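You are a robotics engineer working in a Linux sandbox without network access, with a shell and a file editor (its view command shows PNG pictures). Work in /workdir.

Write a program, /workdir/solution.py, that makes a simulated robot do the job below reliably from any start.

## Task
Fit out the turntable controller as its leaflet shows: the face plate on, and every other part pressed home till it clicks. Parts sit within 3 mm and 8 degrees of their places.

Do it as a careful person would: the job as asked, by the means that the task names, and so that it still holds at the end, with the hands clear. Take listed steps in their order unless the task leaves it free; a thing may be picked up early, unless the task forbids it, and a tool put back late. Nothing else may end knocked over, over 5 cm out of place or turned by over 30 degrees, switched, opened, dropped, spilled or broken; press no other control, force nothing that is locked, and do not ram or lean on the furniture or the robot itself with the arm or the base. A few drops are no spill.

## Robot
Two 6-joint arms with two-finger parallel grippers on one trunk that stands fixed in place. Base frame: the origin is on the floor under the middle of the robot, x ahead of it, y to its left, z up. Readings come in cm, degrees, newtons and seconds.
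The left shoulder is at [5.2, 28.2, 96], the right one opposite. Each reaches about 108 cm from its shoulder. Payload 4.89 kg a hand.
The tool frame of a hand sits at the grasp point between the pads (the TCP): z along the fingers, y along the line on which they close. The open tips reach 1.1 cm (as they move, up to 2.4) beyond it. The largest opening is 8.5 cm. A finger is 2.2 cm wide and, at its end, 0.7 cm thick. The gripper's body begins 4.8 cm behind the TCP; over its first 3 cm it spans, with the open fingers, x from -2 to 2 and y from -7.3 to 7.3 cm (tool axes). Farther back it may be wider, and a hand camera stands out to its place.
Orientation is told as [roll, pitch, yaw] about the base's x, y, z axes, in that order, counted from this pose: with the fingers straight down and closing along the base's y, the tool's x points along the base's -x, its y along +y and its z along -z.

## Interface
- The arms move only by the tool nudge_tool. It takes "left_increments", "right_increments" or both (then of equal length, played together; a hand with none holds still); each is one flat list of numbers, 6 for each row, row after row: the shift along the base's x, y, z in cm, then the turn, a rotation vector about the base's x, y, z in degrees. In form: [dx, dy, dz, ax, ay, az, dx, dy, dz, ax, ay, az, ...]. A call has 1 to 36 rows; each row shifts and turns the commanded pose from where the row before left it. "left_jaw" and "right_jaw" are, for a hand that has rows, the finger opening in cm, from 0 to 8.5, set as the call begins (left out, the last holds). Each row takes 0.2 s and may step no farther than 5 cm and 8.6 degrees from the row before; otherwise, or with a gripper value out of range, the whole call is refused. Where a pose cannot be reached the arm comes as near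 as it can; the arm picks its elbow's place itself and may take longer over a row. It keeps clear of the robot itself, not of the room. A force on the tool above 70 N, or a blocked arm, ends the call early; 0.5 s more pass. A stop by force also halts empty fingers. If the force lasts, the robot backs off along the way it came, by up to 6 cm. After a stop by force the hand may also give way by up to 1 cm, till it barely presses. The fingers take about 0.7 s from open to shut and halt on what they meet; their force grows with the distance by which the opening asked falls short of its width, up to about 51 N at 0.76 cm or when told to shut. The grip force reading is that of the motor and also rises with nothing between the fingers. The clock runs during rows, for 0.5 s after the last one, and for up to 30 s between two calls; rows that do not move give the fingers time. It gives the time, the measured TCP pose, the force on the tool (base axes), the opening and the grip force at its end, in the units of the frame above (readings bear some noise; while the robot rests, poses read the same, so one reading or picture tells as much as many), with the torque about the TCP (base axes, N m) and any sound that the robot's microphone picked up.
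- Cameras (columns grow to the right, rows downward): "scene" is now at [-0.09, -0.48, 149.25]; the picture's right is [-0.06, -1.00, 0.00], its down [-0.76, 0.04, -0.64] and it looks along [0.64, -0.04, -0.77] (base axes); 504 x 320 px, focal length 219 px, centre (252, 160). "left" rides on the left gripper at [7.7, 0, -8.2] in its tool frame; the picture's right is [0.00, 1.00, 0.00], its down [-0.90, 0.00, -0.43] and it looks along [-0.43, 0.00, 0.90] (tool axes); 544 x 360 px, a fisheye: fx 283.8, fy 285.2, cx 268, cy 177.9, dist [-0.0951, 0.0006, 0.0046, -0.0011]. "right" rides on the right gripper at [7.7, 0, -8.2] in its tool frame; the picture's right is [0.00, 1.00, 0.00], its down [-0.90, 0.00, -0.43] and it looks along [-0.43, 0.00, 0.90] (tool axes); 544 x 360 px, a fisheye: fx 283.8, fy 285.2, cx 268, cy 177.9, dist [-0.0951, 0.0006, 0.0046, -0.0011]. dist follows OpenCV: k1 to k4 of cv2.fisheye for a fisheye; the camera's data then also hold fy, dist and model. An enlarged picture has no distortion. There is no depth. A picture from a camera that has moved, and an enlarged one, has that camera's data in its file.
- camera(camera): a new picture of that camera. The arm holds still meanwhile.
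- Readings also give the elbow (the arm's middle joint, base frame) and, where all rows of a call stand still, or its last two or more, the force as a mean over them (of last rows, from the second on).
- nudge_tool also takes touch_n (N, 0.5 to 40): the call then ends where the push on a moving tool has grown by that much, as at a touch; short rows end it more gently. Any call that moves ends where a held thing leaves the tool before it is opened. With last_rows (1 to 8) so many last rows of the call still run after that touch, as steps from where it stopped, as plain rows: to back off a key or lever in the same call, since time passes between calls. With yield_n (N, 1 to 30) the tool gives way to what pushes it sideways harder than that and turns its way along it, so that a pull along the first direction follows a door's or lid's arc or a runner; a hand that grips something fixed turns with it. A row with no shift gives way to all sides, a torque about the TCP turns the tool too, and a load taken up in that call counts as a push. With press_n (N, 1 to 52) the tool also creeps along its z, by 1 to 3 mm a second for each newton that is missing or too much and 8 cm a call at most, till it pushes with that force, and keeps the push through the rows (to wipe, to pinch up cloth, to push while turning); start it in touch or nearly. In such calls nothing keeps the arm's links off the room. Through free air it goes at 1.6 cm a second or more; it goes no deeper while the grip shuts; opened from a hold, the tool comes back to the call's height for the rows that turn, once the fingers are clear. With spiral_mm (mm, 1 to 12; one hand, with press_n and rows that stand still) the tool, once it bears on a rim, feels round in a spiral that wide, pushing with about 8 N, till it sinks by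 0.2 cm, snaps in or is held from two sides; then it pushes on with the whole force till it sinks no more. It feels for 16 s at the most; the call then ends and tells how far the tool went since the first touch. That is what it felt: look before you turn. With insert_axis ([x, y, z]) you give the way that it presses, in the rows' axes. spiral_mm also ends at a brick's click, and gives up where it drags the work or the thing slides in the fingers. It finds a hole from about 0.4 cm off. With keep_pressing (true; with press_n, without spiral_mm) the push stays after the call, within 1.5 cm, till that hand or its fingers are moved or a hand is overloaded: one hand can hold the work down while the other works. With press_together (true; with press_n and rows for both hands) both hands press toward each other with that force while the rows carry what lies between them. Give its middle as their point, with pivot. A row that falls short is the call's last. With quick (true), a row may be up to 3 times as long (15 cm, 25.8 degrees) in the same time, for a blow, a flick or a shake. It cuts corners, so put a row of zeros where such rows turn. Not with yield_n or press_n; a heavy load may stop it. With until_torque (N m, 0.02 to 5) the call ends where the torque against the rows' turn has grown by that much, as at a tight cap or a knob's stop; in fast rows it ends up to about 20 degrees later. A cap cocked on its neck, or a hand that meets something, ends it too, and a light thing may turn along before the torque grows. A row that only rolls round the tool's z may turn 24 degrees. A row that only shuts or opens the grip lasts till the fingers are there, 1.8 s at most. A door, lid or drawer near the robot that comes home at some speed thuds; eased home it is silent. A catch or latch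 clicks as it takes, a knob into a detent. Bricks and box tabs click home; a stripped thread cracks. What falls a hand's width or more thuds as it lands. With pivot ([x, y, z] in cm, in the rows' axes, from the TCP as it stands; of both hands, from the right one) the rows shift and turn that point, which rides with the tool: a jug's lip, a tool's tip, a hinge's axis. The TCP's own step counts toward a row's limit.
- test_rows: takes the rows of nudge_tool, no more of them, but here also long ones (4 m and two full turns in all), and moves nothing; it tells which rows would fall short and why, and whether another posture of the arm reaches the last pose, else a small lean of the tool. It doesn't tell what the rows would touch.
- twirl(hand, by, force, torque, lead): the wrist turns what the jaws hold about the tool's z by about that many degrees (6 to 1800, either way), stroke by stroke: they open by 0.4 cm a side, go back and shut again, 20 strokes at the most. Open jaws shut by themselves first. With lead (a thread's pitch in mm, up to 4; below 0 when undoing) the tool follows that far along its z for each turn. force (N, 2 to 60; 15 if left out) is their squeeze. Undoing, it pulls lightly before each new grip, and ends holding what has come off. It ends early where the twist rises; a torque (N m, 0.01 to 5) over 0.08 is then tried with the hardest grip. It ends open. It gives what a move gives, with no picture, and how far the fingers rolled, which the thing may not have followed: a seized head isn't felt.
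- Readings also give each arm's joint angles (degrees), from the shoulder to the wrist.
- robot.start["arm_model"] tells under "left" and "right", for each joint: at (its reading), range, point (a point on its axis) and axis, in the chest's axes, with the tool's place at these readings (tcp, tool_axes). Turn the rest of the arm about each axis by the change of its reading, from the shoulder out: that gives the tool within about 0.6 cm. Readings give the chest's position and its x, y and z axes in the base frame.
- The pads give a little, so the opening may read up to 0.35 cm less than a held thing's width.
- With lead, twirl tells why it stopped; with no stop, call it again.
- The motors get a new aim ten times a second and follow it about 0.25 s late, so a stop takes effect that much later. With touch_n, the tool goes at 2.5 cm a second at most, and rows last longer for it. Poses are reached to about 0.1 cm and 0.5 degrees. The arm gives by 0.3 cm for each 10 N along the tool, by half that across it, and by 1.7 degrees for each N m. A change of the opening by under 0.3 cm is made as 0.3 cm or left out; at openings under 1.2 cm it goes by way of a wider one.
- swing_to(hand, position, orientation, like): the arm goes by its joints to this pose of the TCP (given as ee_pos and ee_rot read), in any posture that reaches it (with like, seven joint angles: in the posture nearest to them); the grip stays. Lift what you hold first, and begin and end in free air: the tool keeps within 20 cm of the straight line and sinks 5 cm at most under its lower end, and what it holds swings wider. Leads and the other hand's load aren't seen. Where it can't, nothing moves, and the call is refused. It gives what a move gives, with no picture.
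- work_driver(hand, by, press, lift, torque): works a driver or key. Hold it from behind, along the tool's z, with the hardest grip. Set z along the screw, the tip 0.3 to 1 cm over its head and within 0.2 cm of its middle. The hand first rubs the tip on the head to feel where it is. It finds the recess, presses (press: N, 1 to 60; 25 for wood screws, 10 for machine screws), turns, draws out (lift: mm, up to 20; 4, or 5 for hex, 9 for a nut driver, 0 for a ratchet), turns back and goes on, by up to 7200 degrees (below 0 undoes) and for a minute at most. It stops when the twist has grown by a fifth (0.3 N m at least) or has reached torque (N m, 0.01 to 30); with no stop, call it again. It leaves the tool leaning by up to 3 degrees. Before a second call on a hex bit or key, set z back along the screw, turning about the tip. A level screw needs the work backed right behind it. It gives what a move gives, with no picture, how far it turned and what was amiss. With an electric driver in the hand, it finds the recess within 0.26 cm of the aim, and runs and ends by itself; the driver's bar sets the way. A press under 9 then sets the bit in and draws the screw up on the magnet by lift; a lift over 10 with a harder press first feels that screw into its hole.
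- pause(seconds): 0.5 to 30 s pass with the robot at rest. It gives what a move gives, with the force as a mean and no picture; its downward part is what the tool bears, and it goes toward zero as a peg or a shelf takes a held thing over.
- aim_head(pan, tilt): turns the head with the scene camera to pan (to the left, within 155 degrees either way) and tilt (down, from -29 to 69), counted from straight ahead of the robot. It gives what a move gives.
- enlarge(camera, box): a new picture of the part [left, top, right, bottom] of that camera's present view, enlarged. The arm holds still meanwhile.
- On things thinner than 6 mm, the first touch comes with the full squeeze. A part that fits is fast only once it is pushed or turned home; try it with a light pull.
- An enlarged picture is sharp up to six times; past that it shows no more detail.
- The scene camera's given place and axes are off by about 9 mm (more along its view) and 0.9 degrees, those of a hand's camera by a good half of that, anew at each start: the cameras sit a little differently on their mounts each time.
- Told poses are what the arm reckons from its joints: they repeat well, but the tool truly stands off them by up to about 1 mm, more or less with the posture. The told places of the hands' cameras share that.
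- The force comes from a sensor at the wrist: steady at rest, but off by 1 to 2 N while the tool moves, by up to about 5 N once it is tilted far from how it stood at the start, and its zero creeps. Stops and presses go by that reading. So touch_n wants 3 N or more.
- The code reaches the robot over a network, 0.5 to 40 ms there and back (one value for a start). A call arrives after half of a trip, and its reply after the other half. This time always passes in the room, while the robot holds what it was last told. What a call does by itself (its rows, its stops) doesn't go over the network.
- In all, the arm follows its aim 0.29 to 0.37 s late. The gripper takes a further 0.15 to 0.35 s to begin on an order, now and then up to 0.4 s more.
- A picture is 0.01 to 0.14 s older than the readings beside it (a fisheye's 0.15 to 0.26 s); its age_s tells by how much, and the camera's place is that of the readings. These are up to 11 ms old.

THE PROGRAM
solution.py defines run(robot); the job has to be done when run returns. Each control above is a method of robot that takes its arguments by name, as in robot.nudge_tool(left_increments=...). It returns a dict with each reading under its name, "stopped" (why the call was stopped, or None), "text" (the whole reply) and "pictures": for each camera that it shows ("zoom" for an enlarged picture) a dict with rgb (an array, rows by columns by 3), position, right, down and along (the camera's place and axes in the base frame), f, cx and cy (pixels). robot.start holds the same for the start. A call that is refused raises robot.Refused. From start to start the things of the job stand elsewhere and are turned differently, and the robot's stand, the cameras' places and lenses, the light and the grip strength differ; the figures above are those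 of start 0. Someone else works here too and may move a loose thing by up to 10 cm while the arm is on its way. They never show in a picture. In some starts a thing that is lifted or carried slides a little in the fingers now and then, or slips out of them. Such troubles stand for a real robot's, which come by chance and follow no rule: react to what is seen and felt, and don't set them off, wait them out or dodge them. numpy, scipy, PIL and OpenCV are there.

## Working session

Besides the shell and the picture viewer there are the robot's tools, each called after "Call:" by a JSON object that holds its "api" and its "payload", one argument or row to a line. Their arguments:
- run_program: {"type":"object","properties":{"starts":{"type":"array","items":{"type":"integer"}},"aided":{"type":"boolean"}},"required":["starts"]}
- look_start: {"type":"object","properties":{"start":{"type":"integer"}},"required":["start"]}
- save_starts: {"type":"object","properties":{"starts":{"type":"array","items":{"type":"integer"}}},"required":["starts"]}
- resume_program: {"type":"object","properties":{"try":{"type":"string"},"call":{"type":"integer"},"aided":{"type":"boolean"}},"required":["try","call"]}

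Start 0 reads:
t: 0.0
left_ee_pos: [67.45, 25.02, 105.9]
left_ee_rot: [0.0, 0.0, 0.0]
left_wrist_force: [0.0, 0.0, 0.0]
left_ft_torque: [0.0, 0.0, 0.0]
left_opening: 8.52
left_gripper_force: 0.0
left_joint angles: [3.3, 18.7, 0.0, 80.3, 99.0, 90.0, 3.3]
left_elbow: [19.59, 40.5, 136.29]
right_ee_pos: [61.08, -38.75, 100.23]
right_ee_rot: [0.0, 0.0, 0.0]
right_wrist_force: [0.0, 0.0, 0.0]
right_ft_torque: [0.0, 0.0, 0.0]
right_opening: 8.52
right_gripper_force: 0.0
right_joint angles: [-10.7, 9.1, 0.0, 101.1, 110.2, 90.0, -10.7]
right_elbow: [12.7, -42.6, 138.01]
chest position: [0.01, 0.01, 96.0]
chest axes: [[1.0, 0.0, 0.0], [0.0, 1.0, 0.0], [0.0, 0.0, 1.0]]
head pan, tilt: [-3.3, 49.9]
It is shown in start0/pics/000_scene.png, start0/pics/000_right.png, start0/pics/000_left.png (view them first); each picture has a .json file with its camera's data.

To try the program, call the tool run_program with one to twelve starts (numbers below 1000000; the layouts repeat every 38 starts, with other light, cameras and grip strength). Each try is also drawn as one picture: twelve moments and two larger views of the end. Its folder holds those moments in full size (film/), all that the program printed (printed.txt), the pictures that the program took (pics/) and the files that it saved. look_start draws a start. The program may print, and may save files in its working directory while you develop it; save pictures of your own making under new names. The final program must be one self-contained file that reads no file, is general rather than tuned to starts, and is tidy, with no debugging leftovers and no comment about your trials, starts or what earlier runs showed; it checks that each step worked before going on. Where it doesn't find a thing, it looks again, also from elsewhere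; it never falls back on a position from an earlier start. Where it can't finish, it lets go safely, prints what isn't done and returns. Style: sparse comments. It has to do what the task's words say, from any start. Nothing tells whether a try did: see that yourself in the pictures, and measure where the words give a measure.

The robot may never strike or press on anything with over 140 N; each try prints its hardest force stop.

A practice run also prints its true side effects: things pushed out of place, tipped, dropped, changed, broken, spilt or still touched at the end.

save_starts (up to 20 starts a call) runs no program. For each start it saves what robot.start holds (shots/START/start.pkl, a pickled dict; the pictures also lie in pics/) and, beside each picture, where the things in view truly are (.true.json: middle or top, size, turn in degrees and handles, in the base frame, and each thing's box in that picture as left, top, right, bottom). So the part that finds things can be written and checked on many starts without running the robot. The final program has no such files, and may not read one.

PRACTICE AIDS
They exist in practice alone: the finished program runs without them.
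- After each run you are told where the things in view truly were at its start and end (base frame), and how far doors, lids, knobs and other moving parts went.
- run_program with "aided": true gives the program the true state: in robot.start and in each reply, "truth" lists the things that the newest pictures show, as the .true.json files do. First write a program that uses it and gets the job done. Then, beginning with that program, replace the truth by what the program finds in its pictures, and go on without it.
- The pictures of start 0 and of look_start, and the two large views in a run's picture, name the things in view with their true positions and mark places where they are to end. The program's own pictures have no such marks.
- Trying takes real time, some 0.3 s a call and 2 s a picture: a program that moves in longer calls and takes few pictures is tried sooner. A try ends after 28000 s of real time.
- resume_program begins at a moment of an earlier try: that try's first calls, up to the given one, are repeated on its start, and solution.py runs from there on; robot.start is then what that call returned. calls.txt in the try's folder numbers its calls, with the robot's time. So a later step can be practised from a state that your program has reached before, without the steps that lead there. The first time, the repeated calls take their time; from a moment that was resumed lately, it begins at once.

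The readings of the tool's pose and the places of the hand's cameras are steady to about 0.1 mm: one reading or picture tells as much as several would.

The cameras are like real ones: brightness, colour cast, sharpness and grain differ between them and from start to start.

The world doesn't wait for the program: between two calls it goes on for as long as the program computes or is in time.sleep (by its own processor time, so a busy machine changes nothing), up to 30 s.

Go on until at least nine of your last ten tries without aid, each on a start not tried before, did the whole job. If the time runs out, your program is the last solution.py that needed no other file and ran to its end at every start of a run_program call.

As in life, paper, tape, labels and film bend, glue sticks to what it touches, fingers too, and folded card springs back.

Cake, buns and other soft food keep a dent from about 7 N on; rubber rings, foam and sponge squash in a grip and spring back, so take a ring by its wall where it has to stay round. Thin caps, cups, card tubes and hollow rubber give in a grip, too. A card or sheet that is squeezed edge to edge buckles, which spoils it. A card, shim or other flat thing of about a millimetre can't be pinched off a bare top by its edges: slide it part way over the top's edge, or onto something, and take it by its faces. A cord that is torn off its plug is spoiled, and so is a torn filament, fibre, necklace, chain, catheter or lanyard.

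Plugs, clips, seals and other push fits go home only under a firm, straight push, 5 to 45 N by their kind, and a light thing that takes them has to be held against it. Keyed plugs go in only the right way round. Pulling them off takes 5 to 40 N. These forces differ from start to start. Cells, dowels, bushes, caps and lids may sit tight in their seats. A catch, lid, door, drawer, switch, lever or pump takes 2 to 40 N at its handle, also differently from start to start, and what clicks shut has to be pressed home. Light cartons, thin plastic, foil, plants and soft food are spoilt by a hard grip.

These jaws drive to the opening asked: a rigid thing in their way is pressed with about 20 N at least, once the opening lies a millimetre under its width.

```bash
cd /workdir; ls -laR . | head -50; cat start0/pics/*.json; nproc; python3 -V; python3 -c "import cv2, scipy, numpy; print(cv2.__version__, scipy.__version__, numpy.__version__)"
```

```text
.:
total 16
drwxr-xr-x  4 agent agent 4096 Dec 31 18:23 .
drwxr-xr-x 22 root  root  4096 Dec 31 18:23 ..
drwxr-xr-x  2 agent agent 4096 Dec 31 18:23 pics
drwxr-xr-x  3 agent agent 4096 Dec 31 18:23 start0

./pics:
total 8
drwxr-xr-x 2 agent agent 4096 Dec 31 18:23 .
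drwxr-xr-x 4 agent agent 4096 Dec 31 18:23 ..

./start0:
total 12
drwxr-xr-x 3 agent agent 4096 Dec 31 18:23 .
drwxr-xr-x 4 agent agent 4096 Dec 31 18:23 ..
drwxr-xr-x 2 agent agent 4096 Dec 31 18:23 pics

./start0/pics:
total 884
drwxr-xr-x 2 agent agent   4096 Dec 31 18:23 .
drwxr-xr-x 3 agent agent   4096 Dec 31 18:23 ..
-rw-r--r-- 1 agent agent    269 Jan  1  1970 000_left.json
-rw-r--r-- 1 agent agent 330616 Jan  1  1970 000_left.png
-rw-r--r-- 1 agent agent    268 Jan  1  1970 000_right.json
-rw-r--r-- 1 agent agent 300536 Jan  1  1970 000_right.png
-rw-r--r-- 1 agent agent    197 Jan  1  1970 000_scene.json
-rw-r--r-- 1 agent agent 248428 Jan  1  1970 000_scene.png
{"position": [59.82, 24.98, 114.09], "right": [-0.0002, 1.0, -0.0001], "down": [0.9029, 0.0002, 0.4297], "along": [0.4297, -0.0, -0.9029], "f": 283.8, "cx": 268.0, "cy": 177.9, "fy": 285.2, "dist": [-0.0951, 0.0006, 0.0046, -0.0011], "model": "fisheye", "age_s": 0.246}{"position": [53.37, -38.73, 108.33], "right": [0.0001, 1.0, 0.0001], "down": [0.9026, -0.0002, 0.4305], "along": [0.4305, 0.0, -0.9026], "f": 283.8, "cx": 268.0, "cy": 177.9, "fy": 285.2, "dist": [-0.0951, 0.0006, 0.0046, -0.0011], "model": "fisheye", "age_s": 0.207}{"position": [-0.09, -0.48, 149.25], "right": [-0.0569, -0.9984, 0.0], "down": [-0.7639, 0.0436, -0.6439], "along": [0.6428, -0.0367, -0.7651], "f": 218.8, "cx": 252.0, "cy": 160.0, "age_s": 0.043}2
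Python 3.13.15
4.12.0 1.16.1 2.3.5
```

View /workdir/start0/pics/000_scene.png

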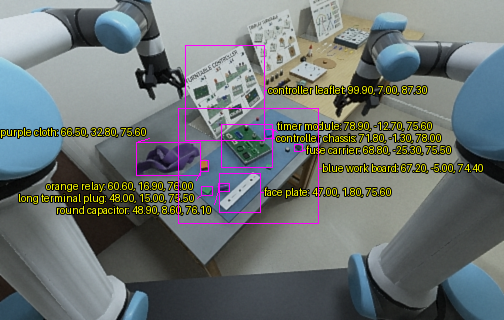

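View /workdir/start0/pics/000_right.png

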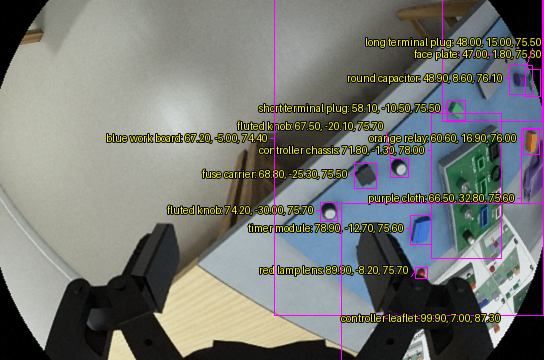

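View /workdir/start0/pics/000_left.png

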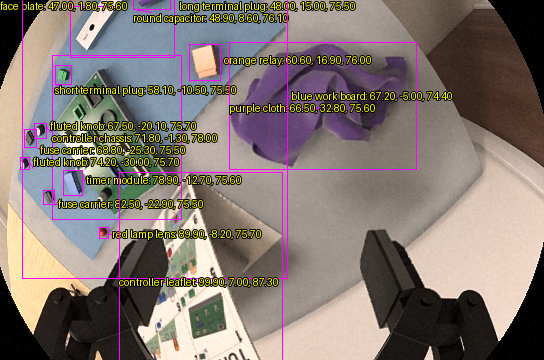

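Call:
{"api": "save_starts", "payload": {
  "starts": [0,1,2,3,4,5,6,7,8,9,10,11,12,13,14,15,16,17,18,19]
}}

```text
shots/0: start.pkl, pics/000_scene.true.json, pics/000_right.true.json, pics/000_left.true.json
shots/1: start.pkl, pics/000_scene.true.json, pics/000_right.true.json, pics/000_left.true.json
shots/2: start.pkl, pics/000_scene.true.json, pics/000_right.true.json, pics/000_left.true.json
shots/3: start.pkl, pics/000_scene.true.json, pics/000_right.true.json, pics/000_left.true.json
shots/4: start.pkl, pics/000_scene.true.json, pics/000_right.true.json, pics/000_left.true.json
shots/5: start.pkl, pics/000_scene.true.json, pics/000_right.true.json, pics/000_left.true.json
shots/6: start.pkl, pics/000_scene.true.json, pics/000_right.true.json, pics/000_left.true.json
shots/7: start.pkl, pics/000_scene.true.json, pics/000_right.true.json, pics/000_left.true.json
shots/8: start.pkl, pics/000_scene.true.json, pics/000_right.true.json, pics/000_left.true.json
shots/9: start.pkl, pics/000_scene.true.json, pics/000_right.true.json, pics/000_left.true.json
shots/10: start.pkl, pics/000_scene.true.json, pics/000_right.true.json, pics/000_left.true.json
shots/11: start.pkl, pics/000_scene.true.json, pics/000_right.true.json, pics/000_left.true.json
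shots/12: start.pkl, pics/000_scene.true.json, pics/000_right.true.json, pics/000_left.true.json
shots/13: start.pkl, pics/000_scene.true.json, pics/000_right.true.json, pics/000_left.true.json
shots/14: start.pkl, pics/000_scene.true.json, pics/000_right.true.json, pics/000_left.true.json
shots/15: start.pkl, pics/000_scene.true.json, pics/000_right.true.json, pics/000_left.true.json
shots/16: start.pkl, pics/000_scene.true.json, pics/000_right.true.json, pics/000_left.true.json
shots/17: start.pkl, pics/000_scene.true.json, pics/000_right.true.json, pics/000_left.true.json
shots/18: start.pkl, pics/000_scene.true.json, pics/000_right.true.json, pics/000_left.true.json
shots/19: start.pkl, pics/000_scene.true.json, pics/000_right.true.json, pics/000_left.true.json
```

Call:
{"api": "look_start", "payload": {
  "start": 1
}}

```text
t: 0.0
left_ee_pos: [63.7, 29.24, 108.62]
left_ee_rot: [0.0, 0.0, 0.0]
left_wrist_force: [0.0, 0.0, 0.0]
left_ft_torque: [0.0, 0.0, 0.0]
left_opening: 8.51
left_gripper_force: 0.0
left_joint angles: [-0.6, 11.8, 0.0, 85.2, 97.0, 90.0, -0.7]
left_elbow: [14.7, 41.39, 137.6]
right_ee_pos: [53.14, -17.76, 108.29]
right_ee_rot: [0.2, 0.0, 0.0]
right_wrist_force: [0.0, 0.0, 0.0]
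right_ft_torque: [0.0, 0.0, 0.0]
right_opening: 8.51
right_gripper_force: 0.0
right_joint angles: [12.5, 3.4, 0.0, 95.3, 98.7, 89.9, 12.5]
right_elbow: [8.29, -40.79, 138.39]
chest position: [0.0, 0.0, 95.98]
chest axes: [[1.0, 0.0, 0.0], [0.0, 1.0, 0.0], [0.0, 0.0, 1.0]]
head pan, tilt: [-5.5, 52.3]
pictures: runs/002_start1/pics/000_scene.png, runs/002_start1/pics/000_right.png, runs/002_start1/pics/000_left.png
```

```bash
cd /workdir; ls -R shots/0; python3 -c "
import json
for c in ['scene','left','right']:
    d=json.load(open(f'shots/0/pics/000_{c}.true.json'))
    print(c)
    for t in (d if isinstance(d,list) else [d]): print(json.dumps(t))
import pickle
s=pickle.load(open('shots/0/start.pkl','rb'))
for k,v in s.items():
    if k!='pictures': print(k,v)
print({k:{a:(b if a!='rgb' else b.shape) for a,b in v.items()} for k,v in s['pictures'].items()})
"
```

```text
shots/0:
pics
start.pkl

shots/0/pics:
000_left.json
000_left.png
000_left.true.json
000_right.json
000_right.png
000_right.true.json
000_scene.json
000_scene.png
000_scene.true.json
scene
{"time_s": 0.0, "things": [{"name": "controller chassis", "centre": [71.8, -1.3, 78.0], "size": [21.0, 14.4, 6.2], "yaw": 31.0, "tilt": 0, "foot_top_z": [74.9, 81.0], "box": [221, 124, 272, 167]}, {"name": "face plate", "centre": [47.0, 1.8, 75.6], "size": [19.2, 4.0, 1.5], "yaw": -45.0, "tilt": 0, "foot_top_z": [74.9, 76.4], "box": [219, 173, 260, 212]}, {"name": "orange relay", "centre": [60.6, 16.9, 76.0], "size": [2.8, 2.2, 4.2], "yaw": -80.0, "tilt": 90, "foot_top_z": [74.9, 77.1], "box": [200, 160, 208, 171]}, {"name": "fuse carrier", "centre": [82.5, -22.9, 75.5], "size": [2.6, 1.2, 2.4], "yaw": 15.0, "tilt": 90, "foot_top_z": [74.9, 76.1]}, {"name": "fuse carrier", "centre": [68.8, -25.3, 75.5], "size": [2.6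, 1.2, 2.4], "yaw": -143.0, "tilt": 90, "foot_top_z": [74.9, 76.1], "box": [294, 144, 302, 151]}, {"name": "short terminal plug", "centre": [58.1, -10.5, 75.5], "size": [1.7, 1.3, 2.4], "yaw": -25.0, "tilt": 90, "foot_top_z": [74.9, 76.2]}, {"name": "long terminal plug", "centre": [48.0, 15.0, 75.5], "size": [3.2, 1.3, 2.4], "yaw": -125.0, "tilt": 90, "foot_top_z": [74.9, 76.2], "box": [201, 186, 212, 195]}, {"name": "timer module", "centre": [78.9, -12.7, 75.6], "size": [4.6, 1.5, 3.0], "yaw": -172.0, "tilt": 90, "foot_top_z": [74.9, 76.4], "box": [264, 129, 273, 138]}, {"name": "round capacitor", "centre": [48.9, 8.6, 76.1], "size": [2.5, 2.5, 3.9], "yaw": -30.0, "tilt": 90, "foot_top_z": [74.9, 77.4], "box": [218, 183, 229, 191]}, {"name": "fluted knob", "centre": [74.2, -30.0, 75.7], "size": [2.2, 2.2, 1.6], "yaw": -115.0, "tilt": 0, "foot_top_z": [74.9, 76.5]}, {"name": "fluted knob", "centre": [67.5, -20.1, 75.7], "size": [2.2, 2.2, 1.6], "yaw": -134.0, "tilt": 0, "foot_top_z": [74.9, 76.5]}, {"name": "red lamp lens", "centre": [89.9, -8.2, 75.7], "size": [1.7, 1.7, 1.6], "yaw": -78.0, "tilt": 0, "foot_top_z": [74.9, 76.5]}, {"name": "purple cloth", "centre": [66.5, 32.8, 75.6], "corners": [[67.9, 19.7, 74.1], [75.9, 25.7, 74.3], [64.3, 46.1, 74.5], [58.5, 45.5, 74.7]], "top_z": 80.1, "own_corners": [[59.0, 42.5, 74.1], [71.1, 37.0, 74.1], [66.6, 22.7, 74.1], [63.5, 23.4, 74.1]], "lies_open": 0.26, "box": [136, 142, 200, 175]}, {"name": "blue work board", "centre": [67.2, -5.0, 74.4], "size": [62.0, 30.0, 0.9], "yaw": -45.0, "tilt": 0, "foot_top_z": [74.0, 74.9], "box": [178, 108, 318, 223]}, {"name": "controller leaflet", "centre": [99.9, 7.0, 87.3], "size": [42.0, 19.3, 26.5], "yaw": -39.0, "tilt": 0, "foot_top_z": [74.0, 100.5], "box": [185, 45, 264, 140]}]}
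left
{"time_s": 0.0, "things": [{"name": "controller chassis", "centre": [71.8, -1.3, 78.0], "size": [21.0, 14.4, 6.2], "yaw": 31.0, "tilt": 0, "foot_top_z": [74.9, 81.0], "box": [52, 55, 181, 219]}, {"name": "face plate", "centre": [47.0, 1.8, 75.6], "size": [19.2, 4.0, 1.5], "yaw": -45.0, "tilt": 0, "foot_top_z": [74.9, 76.4], "box": [70, -60, 174, 57]}, {"name": "orange relay", "centre": [60.6, 16.9, 76.0], "size": [2.8, 2.2, 4.2], "yaw": -80.0, "tilt": 90, "foot_top_z": [74.9, 77.1], "box": [189, 44, 220, 80]}, {"name": "fuse carrier", "centre": [82.5, -22.9, 75.5], "size": [2.6, 1.2, 2.4], "yaw": 15.0, "tilt": 90, "foot_top_z": [74.9, 76.1], "box": [43, 190, 54, 204]}, {"name": "fuse carrier", "centre": [68.8, -25.3, 75.5], "size": [2.6, 1.2, 2.4], "yaw": -143.0, "tilt": 90, "foot_top_z": [74.9, 76.1], "box": [24, 129, 36, 147]}, {"name": "short terminal plug", "centre": [58.1, -10.5, 75.5], "size": [1.7, 1.3, 2.4], "yaw": -25.0, "tilt": 90, "foot_top_z": [74.9, 76.2], "box": [55, 65, 71, 84]}, {"name": "long terminal plug", "centre": [48.0, 15.0, 75.5], "size": [3.2, 1.3, 2.4], "yaw": -125.0, "tilt": 90, "foot_top_z": [74.9, 76.2], "box": [179, -31, 212, -4]}, {"name": "timer module", "centre": [78.9, -12.7, 75.6], "size": [4.6, 1.5, 3.0], "yaw": -172.0, "tilt": 90, "foot_top_z": [74.9, 76.4], "box": [63, 170, 82, 195]}, {"name": "round capacitor", "centre": [48.9, 8.6, 76.1], "size": [2.5, 2.5, 3.9], "yaw": -30.0, "tilt": 90, "foot_top_z": [74.9, 77.4], "box": [133, -18, 170, 9]}, {"name": "fluted knob", "centre": [74.2, -30.0, 75.7], "size": [2.2, 2.2, 1.6], "yaw": -115.0, "tilt": 0, "foot_top_z": [74.9, 76.5], "box": [20, 157, 29, 169]}, {"name": "fluted knob", "centre": [67.5, -20.1, 75.7], "size": [2.2, 2.2, 1.6], "yaw": -134.0, "tilt": 0, "foot_top_z": [74.9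, 76.5], "box": [34, 123, 46, 138]}, {"name": "red lamp lens", "centre": [89.9, -8.2, 75.7], "size": [1.7, 1.7, 1.6], "yaw": -78.0, "tilt": 0, "foot_top_z": [74.9, 76.5], "box": [99, 227, 108, 238]}, {"name": "purple cloth", "centre": [66.5, 32.8, 75.6], "corners": [[67.9, 19.7, 74.1], [75.9, 25.7, 74.3], [64.3, 46.1, 74.5], [58.5, 45.5, 74.7]], "top_z": 80.1, "own_corners": [[59.0, 42.5, 74.1], [71.1, 37.0, 74.1], [66.6, 22.7, 74.1], [63.5, 23.4, 74.1]], "lies_open": 0.26, "box": [229, 42, 416, 169]}, {"name": "blue work board", "centre": [67.2, -5.0, 74.4], "size": [62.0, 30.0, 0.9], "yaw": -45.0, "tilt": 0, "foot_top_z": [74.0, 74.9], "box": [22, -84, 287, 278]}, {"name": "controller leaflet", "centre": [99.9, 7.0, 87.3], "size": [42.0, 19.3, 26.5], "yaw": -39.0, "tilt": 0, "foot_top_z": [74.0, 100.5], "box": [119, 172, 282, 388]}]}
right
{"time_s": 0.0, "things": [{"name": "controller chassis", "centre": [71.8, -1.3, 78.0], "size": [21.0, 14.4, 6.2], "yaw": 31.0, "tilt": 0, "foot_top_z": [74.9, 81.0], "box": [431, 113, 501, 258]}, {"name": "face plate", "centre": [47.0, 1.8, 75.6], "size": [19.2, 4.0, 1.5], "yaw": -45.0, "tilt": 0, "foot_top_z": [74.9, 76.4], "box": [442, -13, 542, 121]}, {"name": "orange relay", "centre": [60.6, 16.9, 76.0], "size": [2.8, 2.2, 4.2], "yaw": -80.0, "tilt": 90, "foot_top_z": [74.9, 77.1], "box": [523, 128, 539, 154]}, {"name": "fuse carrier", "centre": [82.5, -22.9, 75.5], "size": [2.6, 1.2, 2.4], "yaw": 15.0, "tilt": 90, "foot_top_z": [74.9, 76.1]}, {"name": "fuse carrier", "centre": [68.8, -25.3, 75.5], "size": [2.6, 1.2, 2.4], "yaw": -143.0, "tilt": 90, "foot_top_z": [74.9, 76.1], "box": [354, 163, 376, 188]}, {"name": "short terminal plug", "centre": [58.1, -10.5, 75.5], "size": [1.7, 1.3, 2.4], "yaw": -25.0, "tilt": 90, "foot_top_z":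 [74.9, 76.2], "box": [447, 100, 465, 120]}, {"name": "long terminal plug", "centre": [48.0, 15.0, 75.5], "size": [3.2, 1.3, 2.4], "yaw": -125.0, "tilt": 90, "foot_top_z": [74.9, 76.2], "box": [525, 69, 540, 96]}, {"name": "timer module", "centre": [78.9, -12.7, 75.6], "size": [4.6, 1.5, 3.0], "yaw": -172.0, "tilt": 90, "foot_top_z": [74.9, 76.4], "box": [410, 215, 431, 244]}, {"name": "round capacitor", "centre": [48.9, 8.6, 76.1], "size": [2.5, 2.5, 3.9], "yaw": -30.0, "tilt": 90, "foot_top_z": [74.9, 77.4], "box": [509, 65, 532, 94]}, {"name": "fluted knob", "centre": [74.2, -30.0, 75.7], "size": [2.2, 2.2, 1.6], "yaw": -115.0, "tilt": 0, "foot_top_z": [74.9, 76.5], "box": [320, 202, 337, 221]}, {"name": "fluted knob", "centre": [67.5, -20.1, 75.7], "size": [2.2, 2.2, 1.6], "yaw": -134.0, "tilt": 0, "foot_top_z": [74.9, 76.5], "box": [390, 158, 408, 177]}, {"name": "red lamp lens", "centre": [89.9, -8.2, 75.7], "size": [1.7, 1.7, 1.6], "yaw": -78.0, "tilt": 0, "foot_top_z": [74.9, 76.5], "box": [415, 267, 427, 278]}, {"name": "purple cloth", "centre": [66.5, 32.8, 75.6], "corners": [[67.9, 19.7, 74.1], [75.9, 25.7, 74.3], [64.3, 46.1, 74.5], [58.5, 45.5, 74.7]], "top_z": 80.1, "own_corners": [[59.0, 42.5, 74.1], [71.1, 37.0, 74.1], [66.6, 22.7, 74.1], [63.5, 23.4, 74.1]], "lies_open": 0.26, "box": [521, 129, 553, 203]}, {"name": "blue work board", "centre": [67.2, -5.0, 74.4], "size": [62.0, 30.0, 0.9], "yaw": -45.0, "tilt": 0, "foot_top_z": [74.0, 74.9], "box": [274, -68, 543, 315]}, {"name": "controller leaflet", "centre": [99.9, 7.0, 87.3], "size": [42.0, 19.3, 26.5], "yaw": -39.0, "tilt": 0, "foot_top_z": [74.0, 100.5], "box": [341, 203, 552, 430]}]}
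stopped None
text t: 0.0
left_ee_pos: [67.45, 25.02, 105.9]
left_ee_rot: [0.0, 0.0, 0.0]
left_wrist_force: [0.0, 0.0, 0.0]
left_ft_torque: [0.0, 0.0, 0.0]
left_opening: 8.52
left_gripper_force: 0.0
left_joint angles: [3.3, 18.7, 0.0, 80.3, 99.0, 90.0, 3.3]
left_elbow: [19.59, 40.5, 136.29]
right_ee_pos: [61.08, -38.75, 100.23]
right_ee_rot: [0.0, 0.0, 0.0]
right_wrist_force: [0.0, 0.0, 0.0]
right_ft_torque: [0.0, 0.0, 0.0]
right_opening: 8.52
right_gripper_force: 0.0
right_joint angles: [-10.7, 9.1, 0.0, 101.1, 110.2, 90.0, -10.7]
right_elbow: [12.7, -42.6, 138.01]
chest position: [0.01, 0.01, 96.0]
chest axes: [[1.0, 0.0, 0.0], [0.0, 1.0, 0.0], [0.0, 0.0, 1.0]]
head pan, tilt: [-3.3, 49.9]
t 0.0
left_ee_pos [67.45, 25.02, 105.9]
left_ee_rot [0.0, 0.0, 0.0]
left_wrist_force [0.0, 0.0, 0.0]
left_ft_torque [0.0, 0.0, 0.0]
left_opening 8.52
left_gripper_force 0.0
left_joint angles [3.3, 18.7, 0.0, 80.3, 99.0, 90.0, 3.3]
left_elbow [19.59, 40.5, 136.29]
right_ee_pos [61.08, -38.75, 100.23]
right_ee_rot [0.0, 0.0, 0.0]
right_wrist_force [0.0, 0.0, 0.0]
right_ft_torque [0.0, 0.0, 0.0]
right_opening 8.52
right_gripper_force 0.0
right_joint angles [-10.7, 9.1, 0.0, 101.1, 110.2, 90.0, -10.7]
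right_elbow [12.7, -42.6, 138.01]
chest position [0.01, 0.01, 96.0]
chest axes [[1.0, 0.0, 0.0], [0.0, 1.0, 0.0], [0.0, 0.0, 1.0]]
head pan, tilt [-3.3, 49.9]
arm_model {'left': {'at': [3.3, 18.72, 0.0, 80.29, 98.98, 89.98, 3.31], 'range': [[-170.0, 170.0], [-95.0, 112.0], [0.0, 0.0], [2.0, 164.0], [-66.0, 273.0], [-170.0, 170.0], [-175.0, 175.0]], 'point': [[6.0, 42.0, 0.0], [5.21, 28.22, 0.0], [5.21, 28.22, 0.0], [19.58, 40.52, 40.25], [58.23, 38.29, 34.11], [57.5, 25.61, 34.11], [67.48, 25.03, 24.11]], 'axis': [[0.0, 0.0, -1.0], [0.0575, 0.9983, 0.0], [0.0, 0.0, 0.0], [0.0575, 0.9983, 0.0], [-0.0575, -0.9983, 0.0], [0.9983, -0.0575, -0.0005], [0.0005, 0.0003, 1.0]], 'slides': [False, False, False, False, False, False, False], 'tcp': [67.47, 25.03, 9.9], 'tool_axes': [[-1.0, -0.0002, 0.0005], [-0.0002, 1.0, -0.0003], [-0.0005, -0.0003, -1.0]]}, 'right': {'at': [-10.67, 9.1, 0.0, 101.09, 110.22, 89.99, -10.65], 'range': [[-170.0, 170.0], [-95.0, 112.0], [0.0, 0.0], [2.0, 164.0], [-66.0, 273.0], [-170.0, 170.0], [-175.0, 175.0]], 'point': [[6.0, -42.0, 0.0], [8.55, -28.44, 0.0], [8.55, -28.44, 0.0], [12.74, -42.56, 41.96], [48.89, -49.37, 28.43], [51.24, -36.89, 28.43], [61.08, -38.74, 18.44]], 'axis': [[0.0, 0.0, 1.0], [0.1851, 0.9827, 0.0], [0.0, 0.0, 0.0], [0.1851, 0.9827, 0.0], [-0.1851, -0.9827, 0.0], [-0.9827, 0.1851, -0.0005], [0.0005, 0.0, -1.0]], 'slides': [False, False, False, False, False, False, False], 'tcp': [61.08, -38.74, 4.23], 'tool_axes': [[-1.0, 0.0002, -0.0005], [0.0002, 1.0, 0.0], [0.0005, 0.0, -1.0]]}}
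{'scene': {'position': array([-9.0000e-02, -4.8000e-01,  1.4925e+02]), 'right': array([-0.0569, -0.9984,  0.    ]), 'down': array([-0.7639,  0.0436, -0.6439]), 'along': array([ 0.6428, -0.0367, -0.7651]), 'f': 218.8, 'cx': 252.0, 'cy': 160.0, 'age_s': 0.043, 'rgb': (320, 504, 3)}, 'right': {'position': array([ 53.37, -38.73, 108.33]), 'right': array([1.e-04, 1.e+00, 1.e-04]), 'down': array([ 9.026e-01, -2.000e-04,  4.305e-01]), 'along': array([ 0.4305,  0.    , -0.9026]), 'f': 283.8, 'cx': 268.0, 'cy': 177.9, 'fy': 285.2, 'dist': array([-0.0951,  0.0006,  0.0046, -0.0011]), 'model': 'fisheye', 'age_s': 0.207, 'rgb': (360, 544, 3)}, 'left': {'position': array([ 59.82,  24.98, 114.09]), 'right': array([-2.e-04,  1.e+00, -1.e-04]), 'down': array([9.029e-01, 2.000e-04, 4.297e-01]), 'along': array([ 0.4297, -0.    , -0.9029]), 'f': 283.8, 'cx': 268.0, 'cy': 177.9, 'fy': 285.2, 'dist': array([-0.0951,  0.0006,  0.0046, -0.0011]), 'model': 'fisheye', 'age_s': 0.246, 'rgb': (360, 544, 3)}}
```

View /workdir/runs/002_start1/pics/000_scene.png

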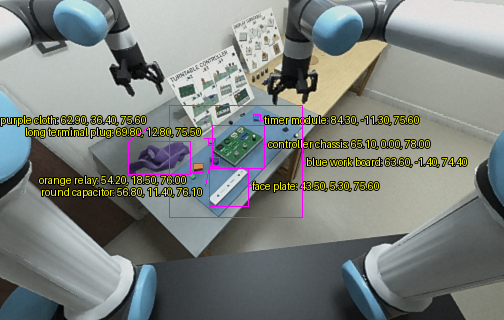

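Call:
{"api": "save_starts", "payload": {
  "starts": [20,21,22,23,24,25,26,27,28,29,30,31,32,33,34,35,36,37]
}}

```text
shots/20: start.pkl, pics/000_scene.true.json, pics/000_right.true.json, pics/000_left.true.json
shots/21: start.pkl, pics/000_scene.true.json, pics/000_right.true.json, pics/000_left.true.json
shots/22: start.pkl, pics/000_scene.true.json, pics/000_right.true.json, pics/000_left.true.json
shots/23: start.pkl, pics/000_scene.true.json, pics/000_right.true.json, pics/000_left.true.json
shots/24: start.pkl, pics/000_scene.true.json, pics/000_right.true.json, pics/000_left.true.json
shots/25: start.pkl, pics/000_scene.true.json, pics/000_right.true.json, pics/000_left.true.json
shots/26: start.pkl, pics/000_scene.true.json, pics/000_right.true.json, pics/000_left.true.json
shots/27: start.pkl, pics/000_scene.true.json, pics/000_right.true.json, pics/000_left.true.json
shots/28: start.pkl, pics/000_scene.true.json, pics/000_right.true.json, pics/000_left.true.json
shots/29: start.pkl, pics/000_scene.true.json, pics/000_right.true.json, pics/000_left.true.json
shots/30: start.pkl, pics/000_scene.true.json, pics/000_right.true.json, pics/000_left.true.json
shots/31: start.pkl, pics/000_scene.true.json, pics/000_right.true.json, pics/000_left.true.json
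shots/32: start.pkl, pics/000_scene.true.json, pics/000_right.true.json, pics/000_left.true.json
shots/33: start.pkl, pics/000_scene.true.json, pics/000_right.true.json, pics/000_left.true.json
shots/34: start.pkl, pics/000_scene.true.json, pics/000_right.true.json, pics/000_left.true.json
shots/35: start.pkl, pics/000_scene.true.json, pics/000_right.true.json, pics/000_left.true.json
shots/36: start.pkl, pics/000_scene.true.json, pics/000_right.true.json, pics/000_left.true.json
shots/37: start.pkl, pics/000_scene.true.json, pics/000_right.true.json, pics/000_left.true.json
```

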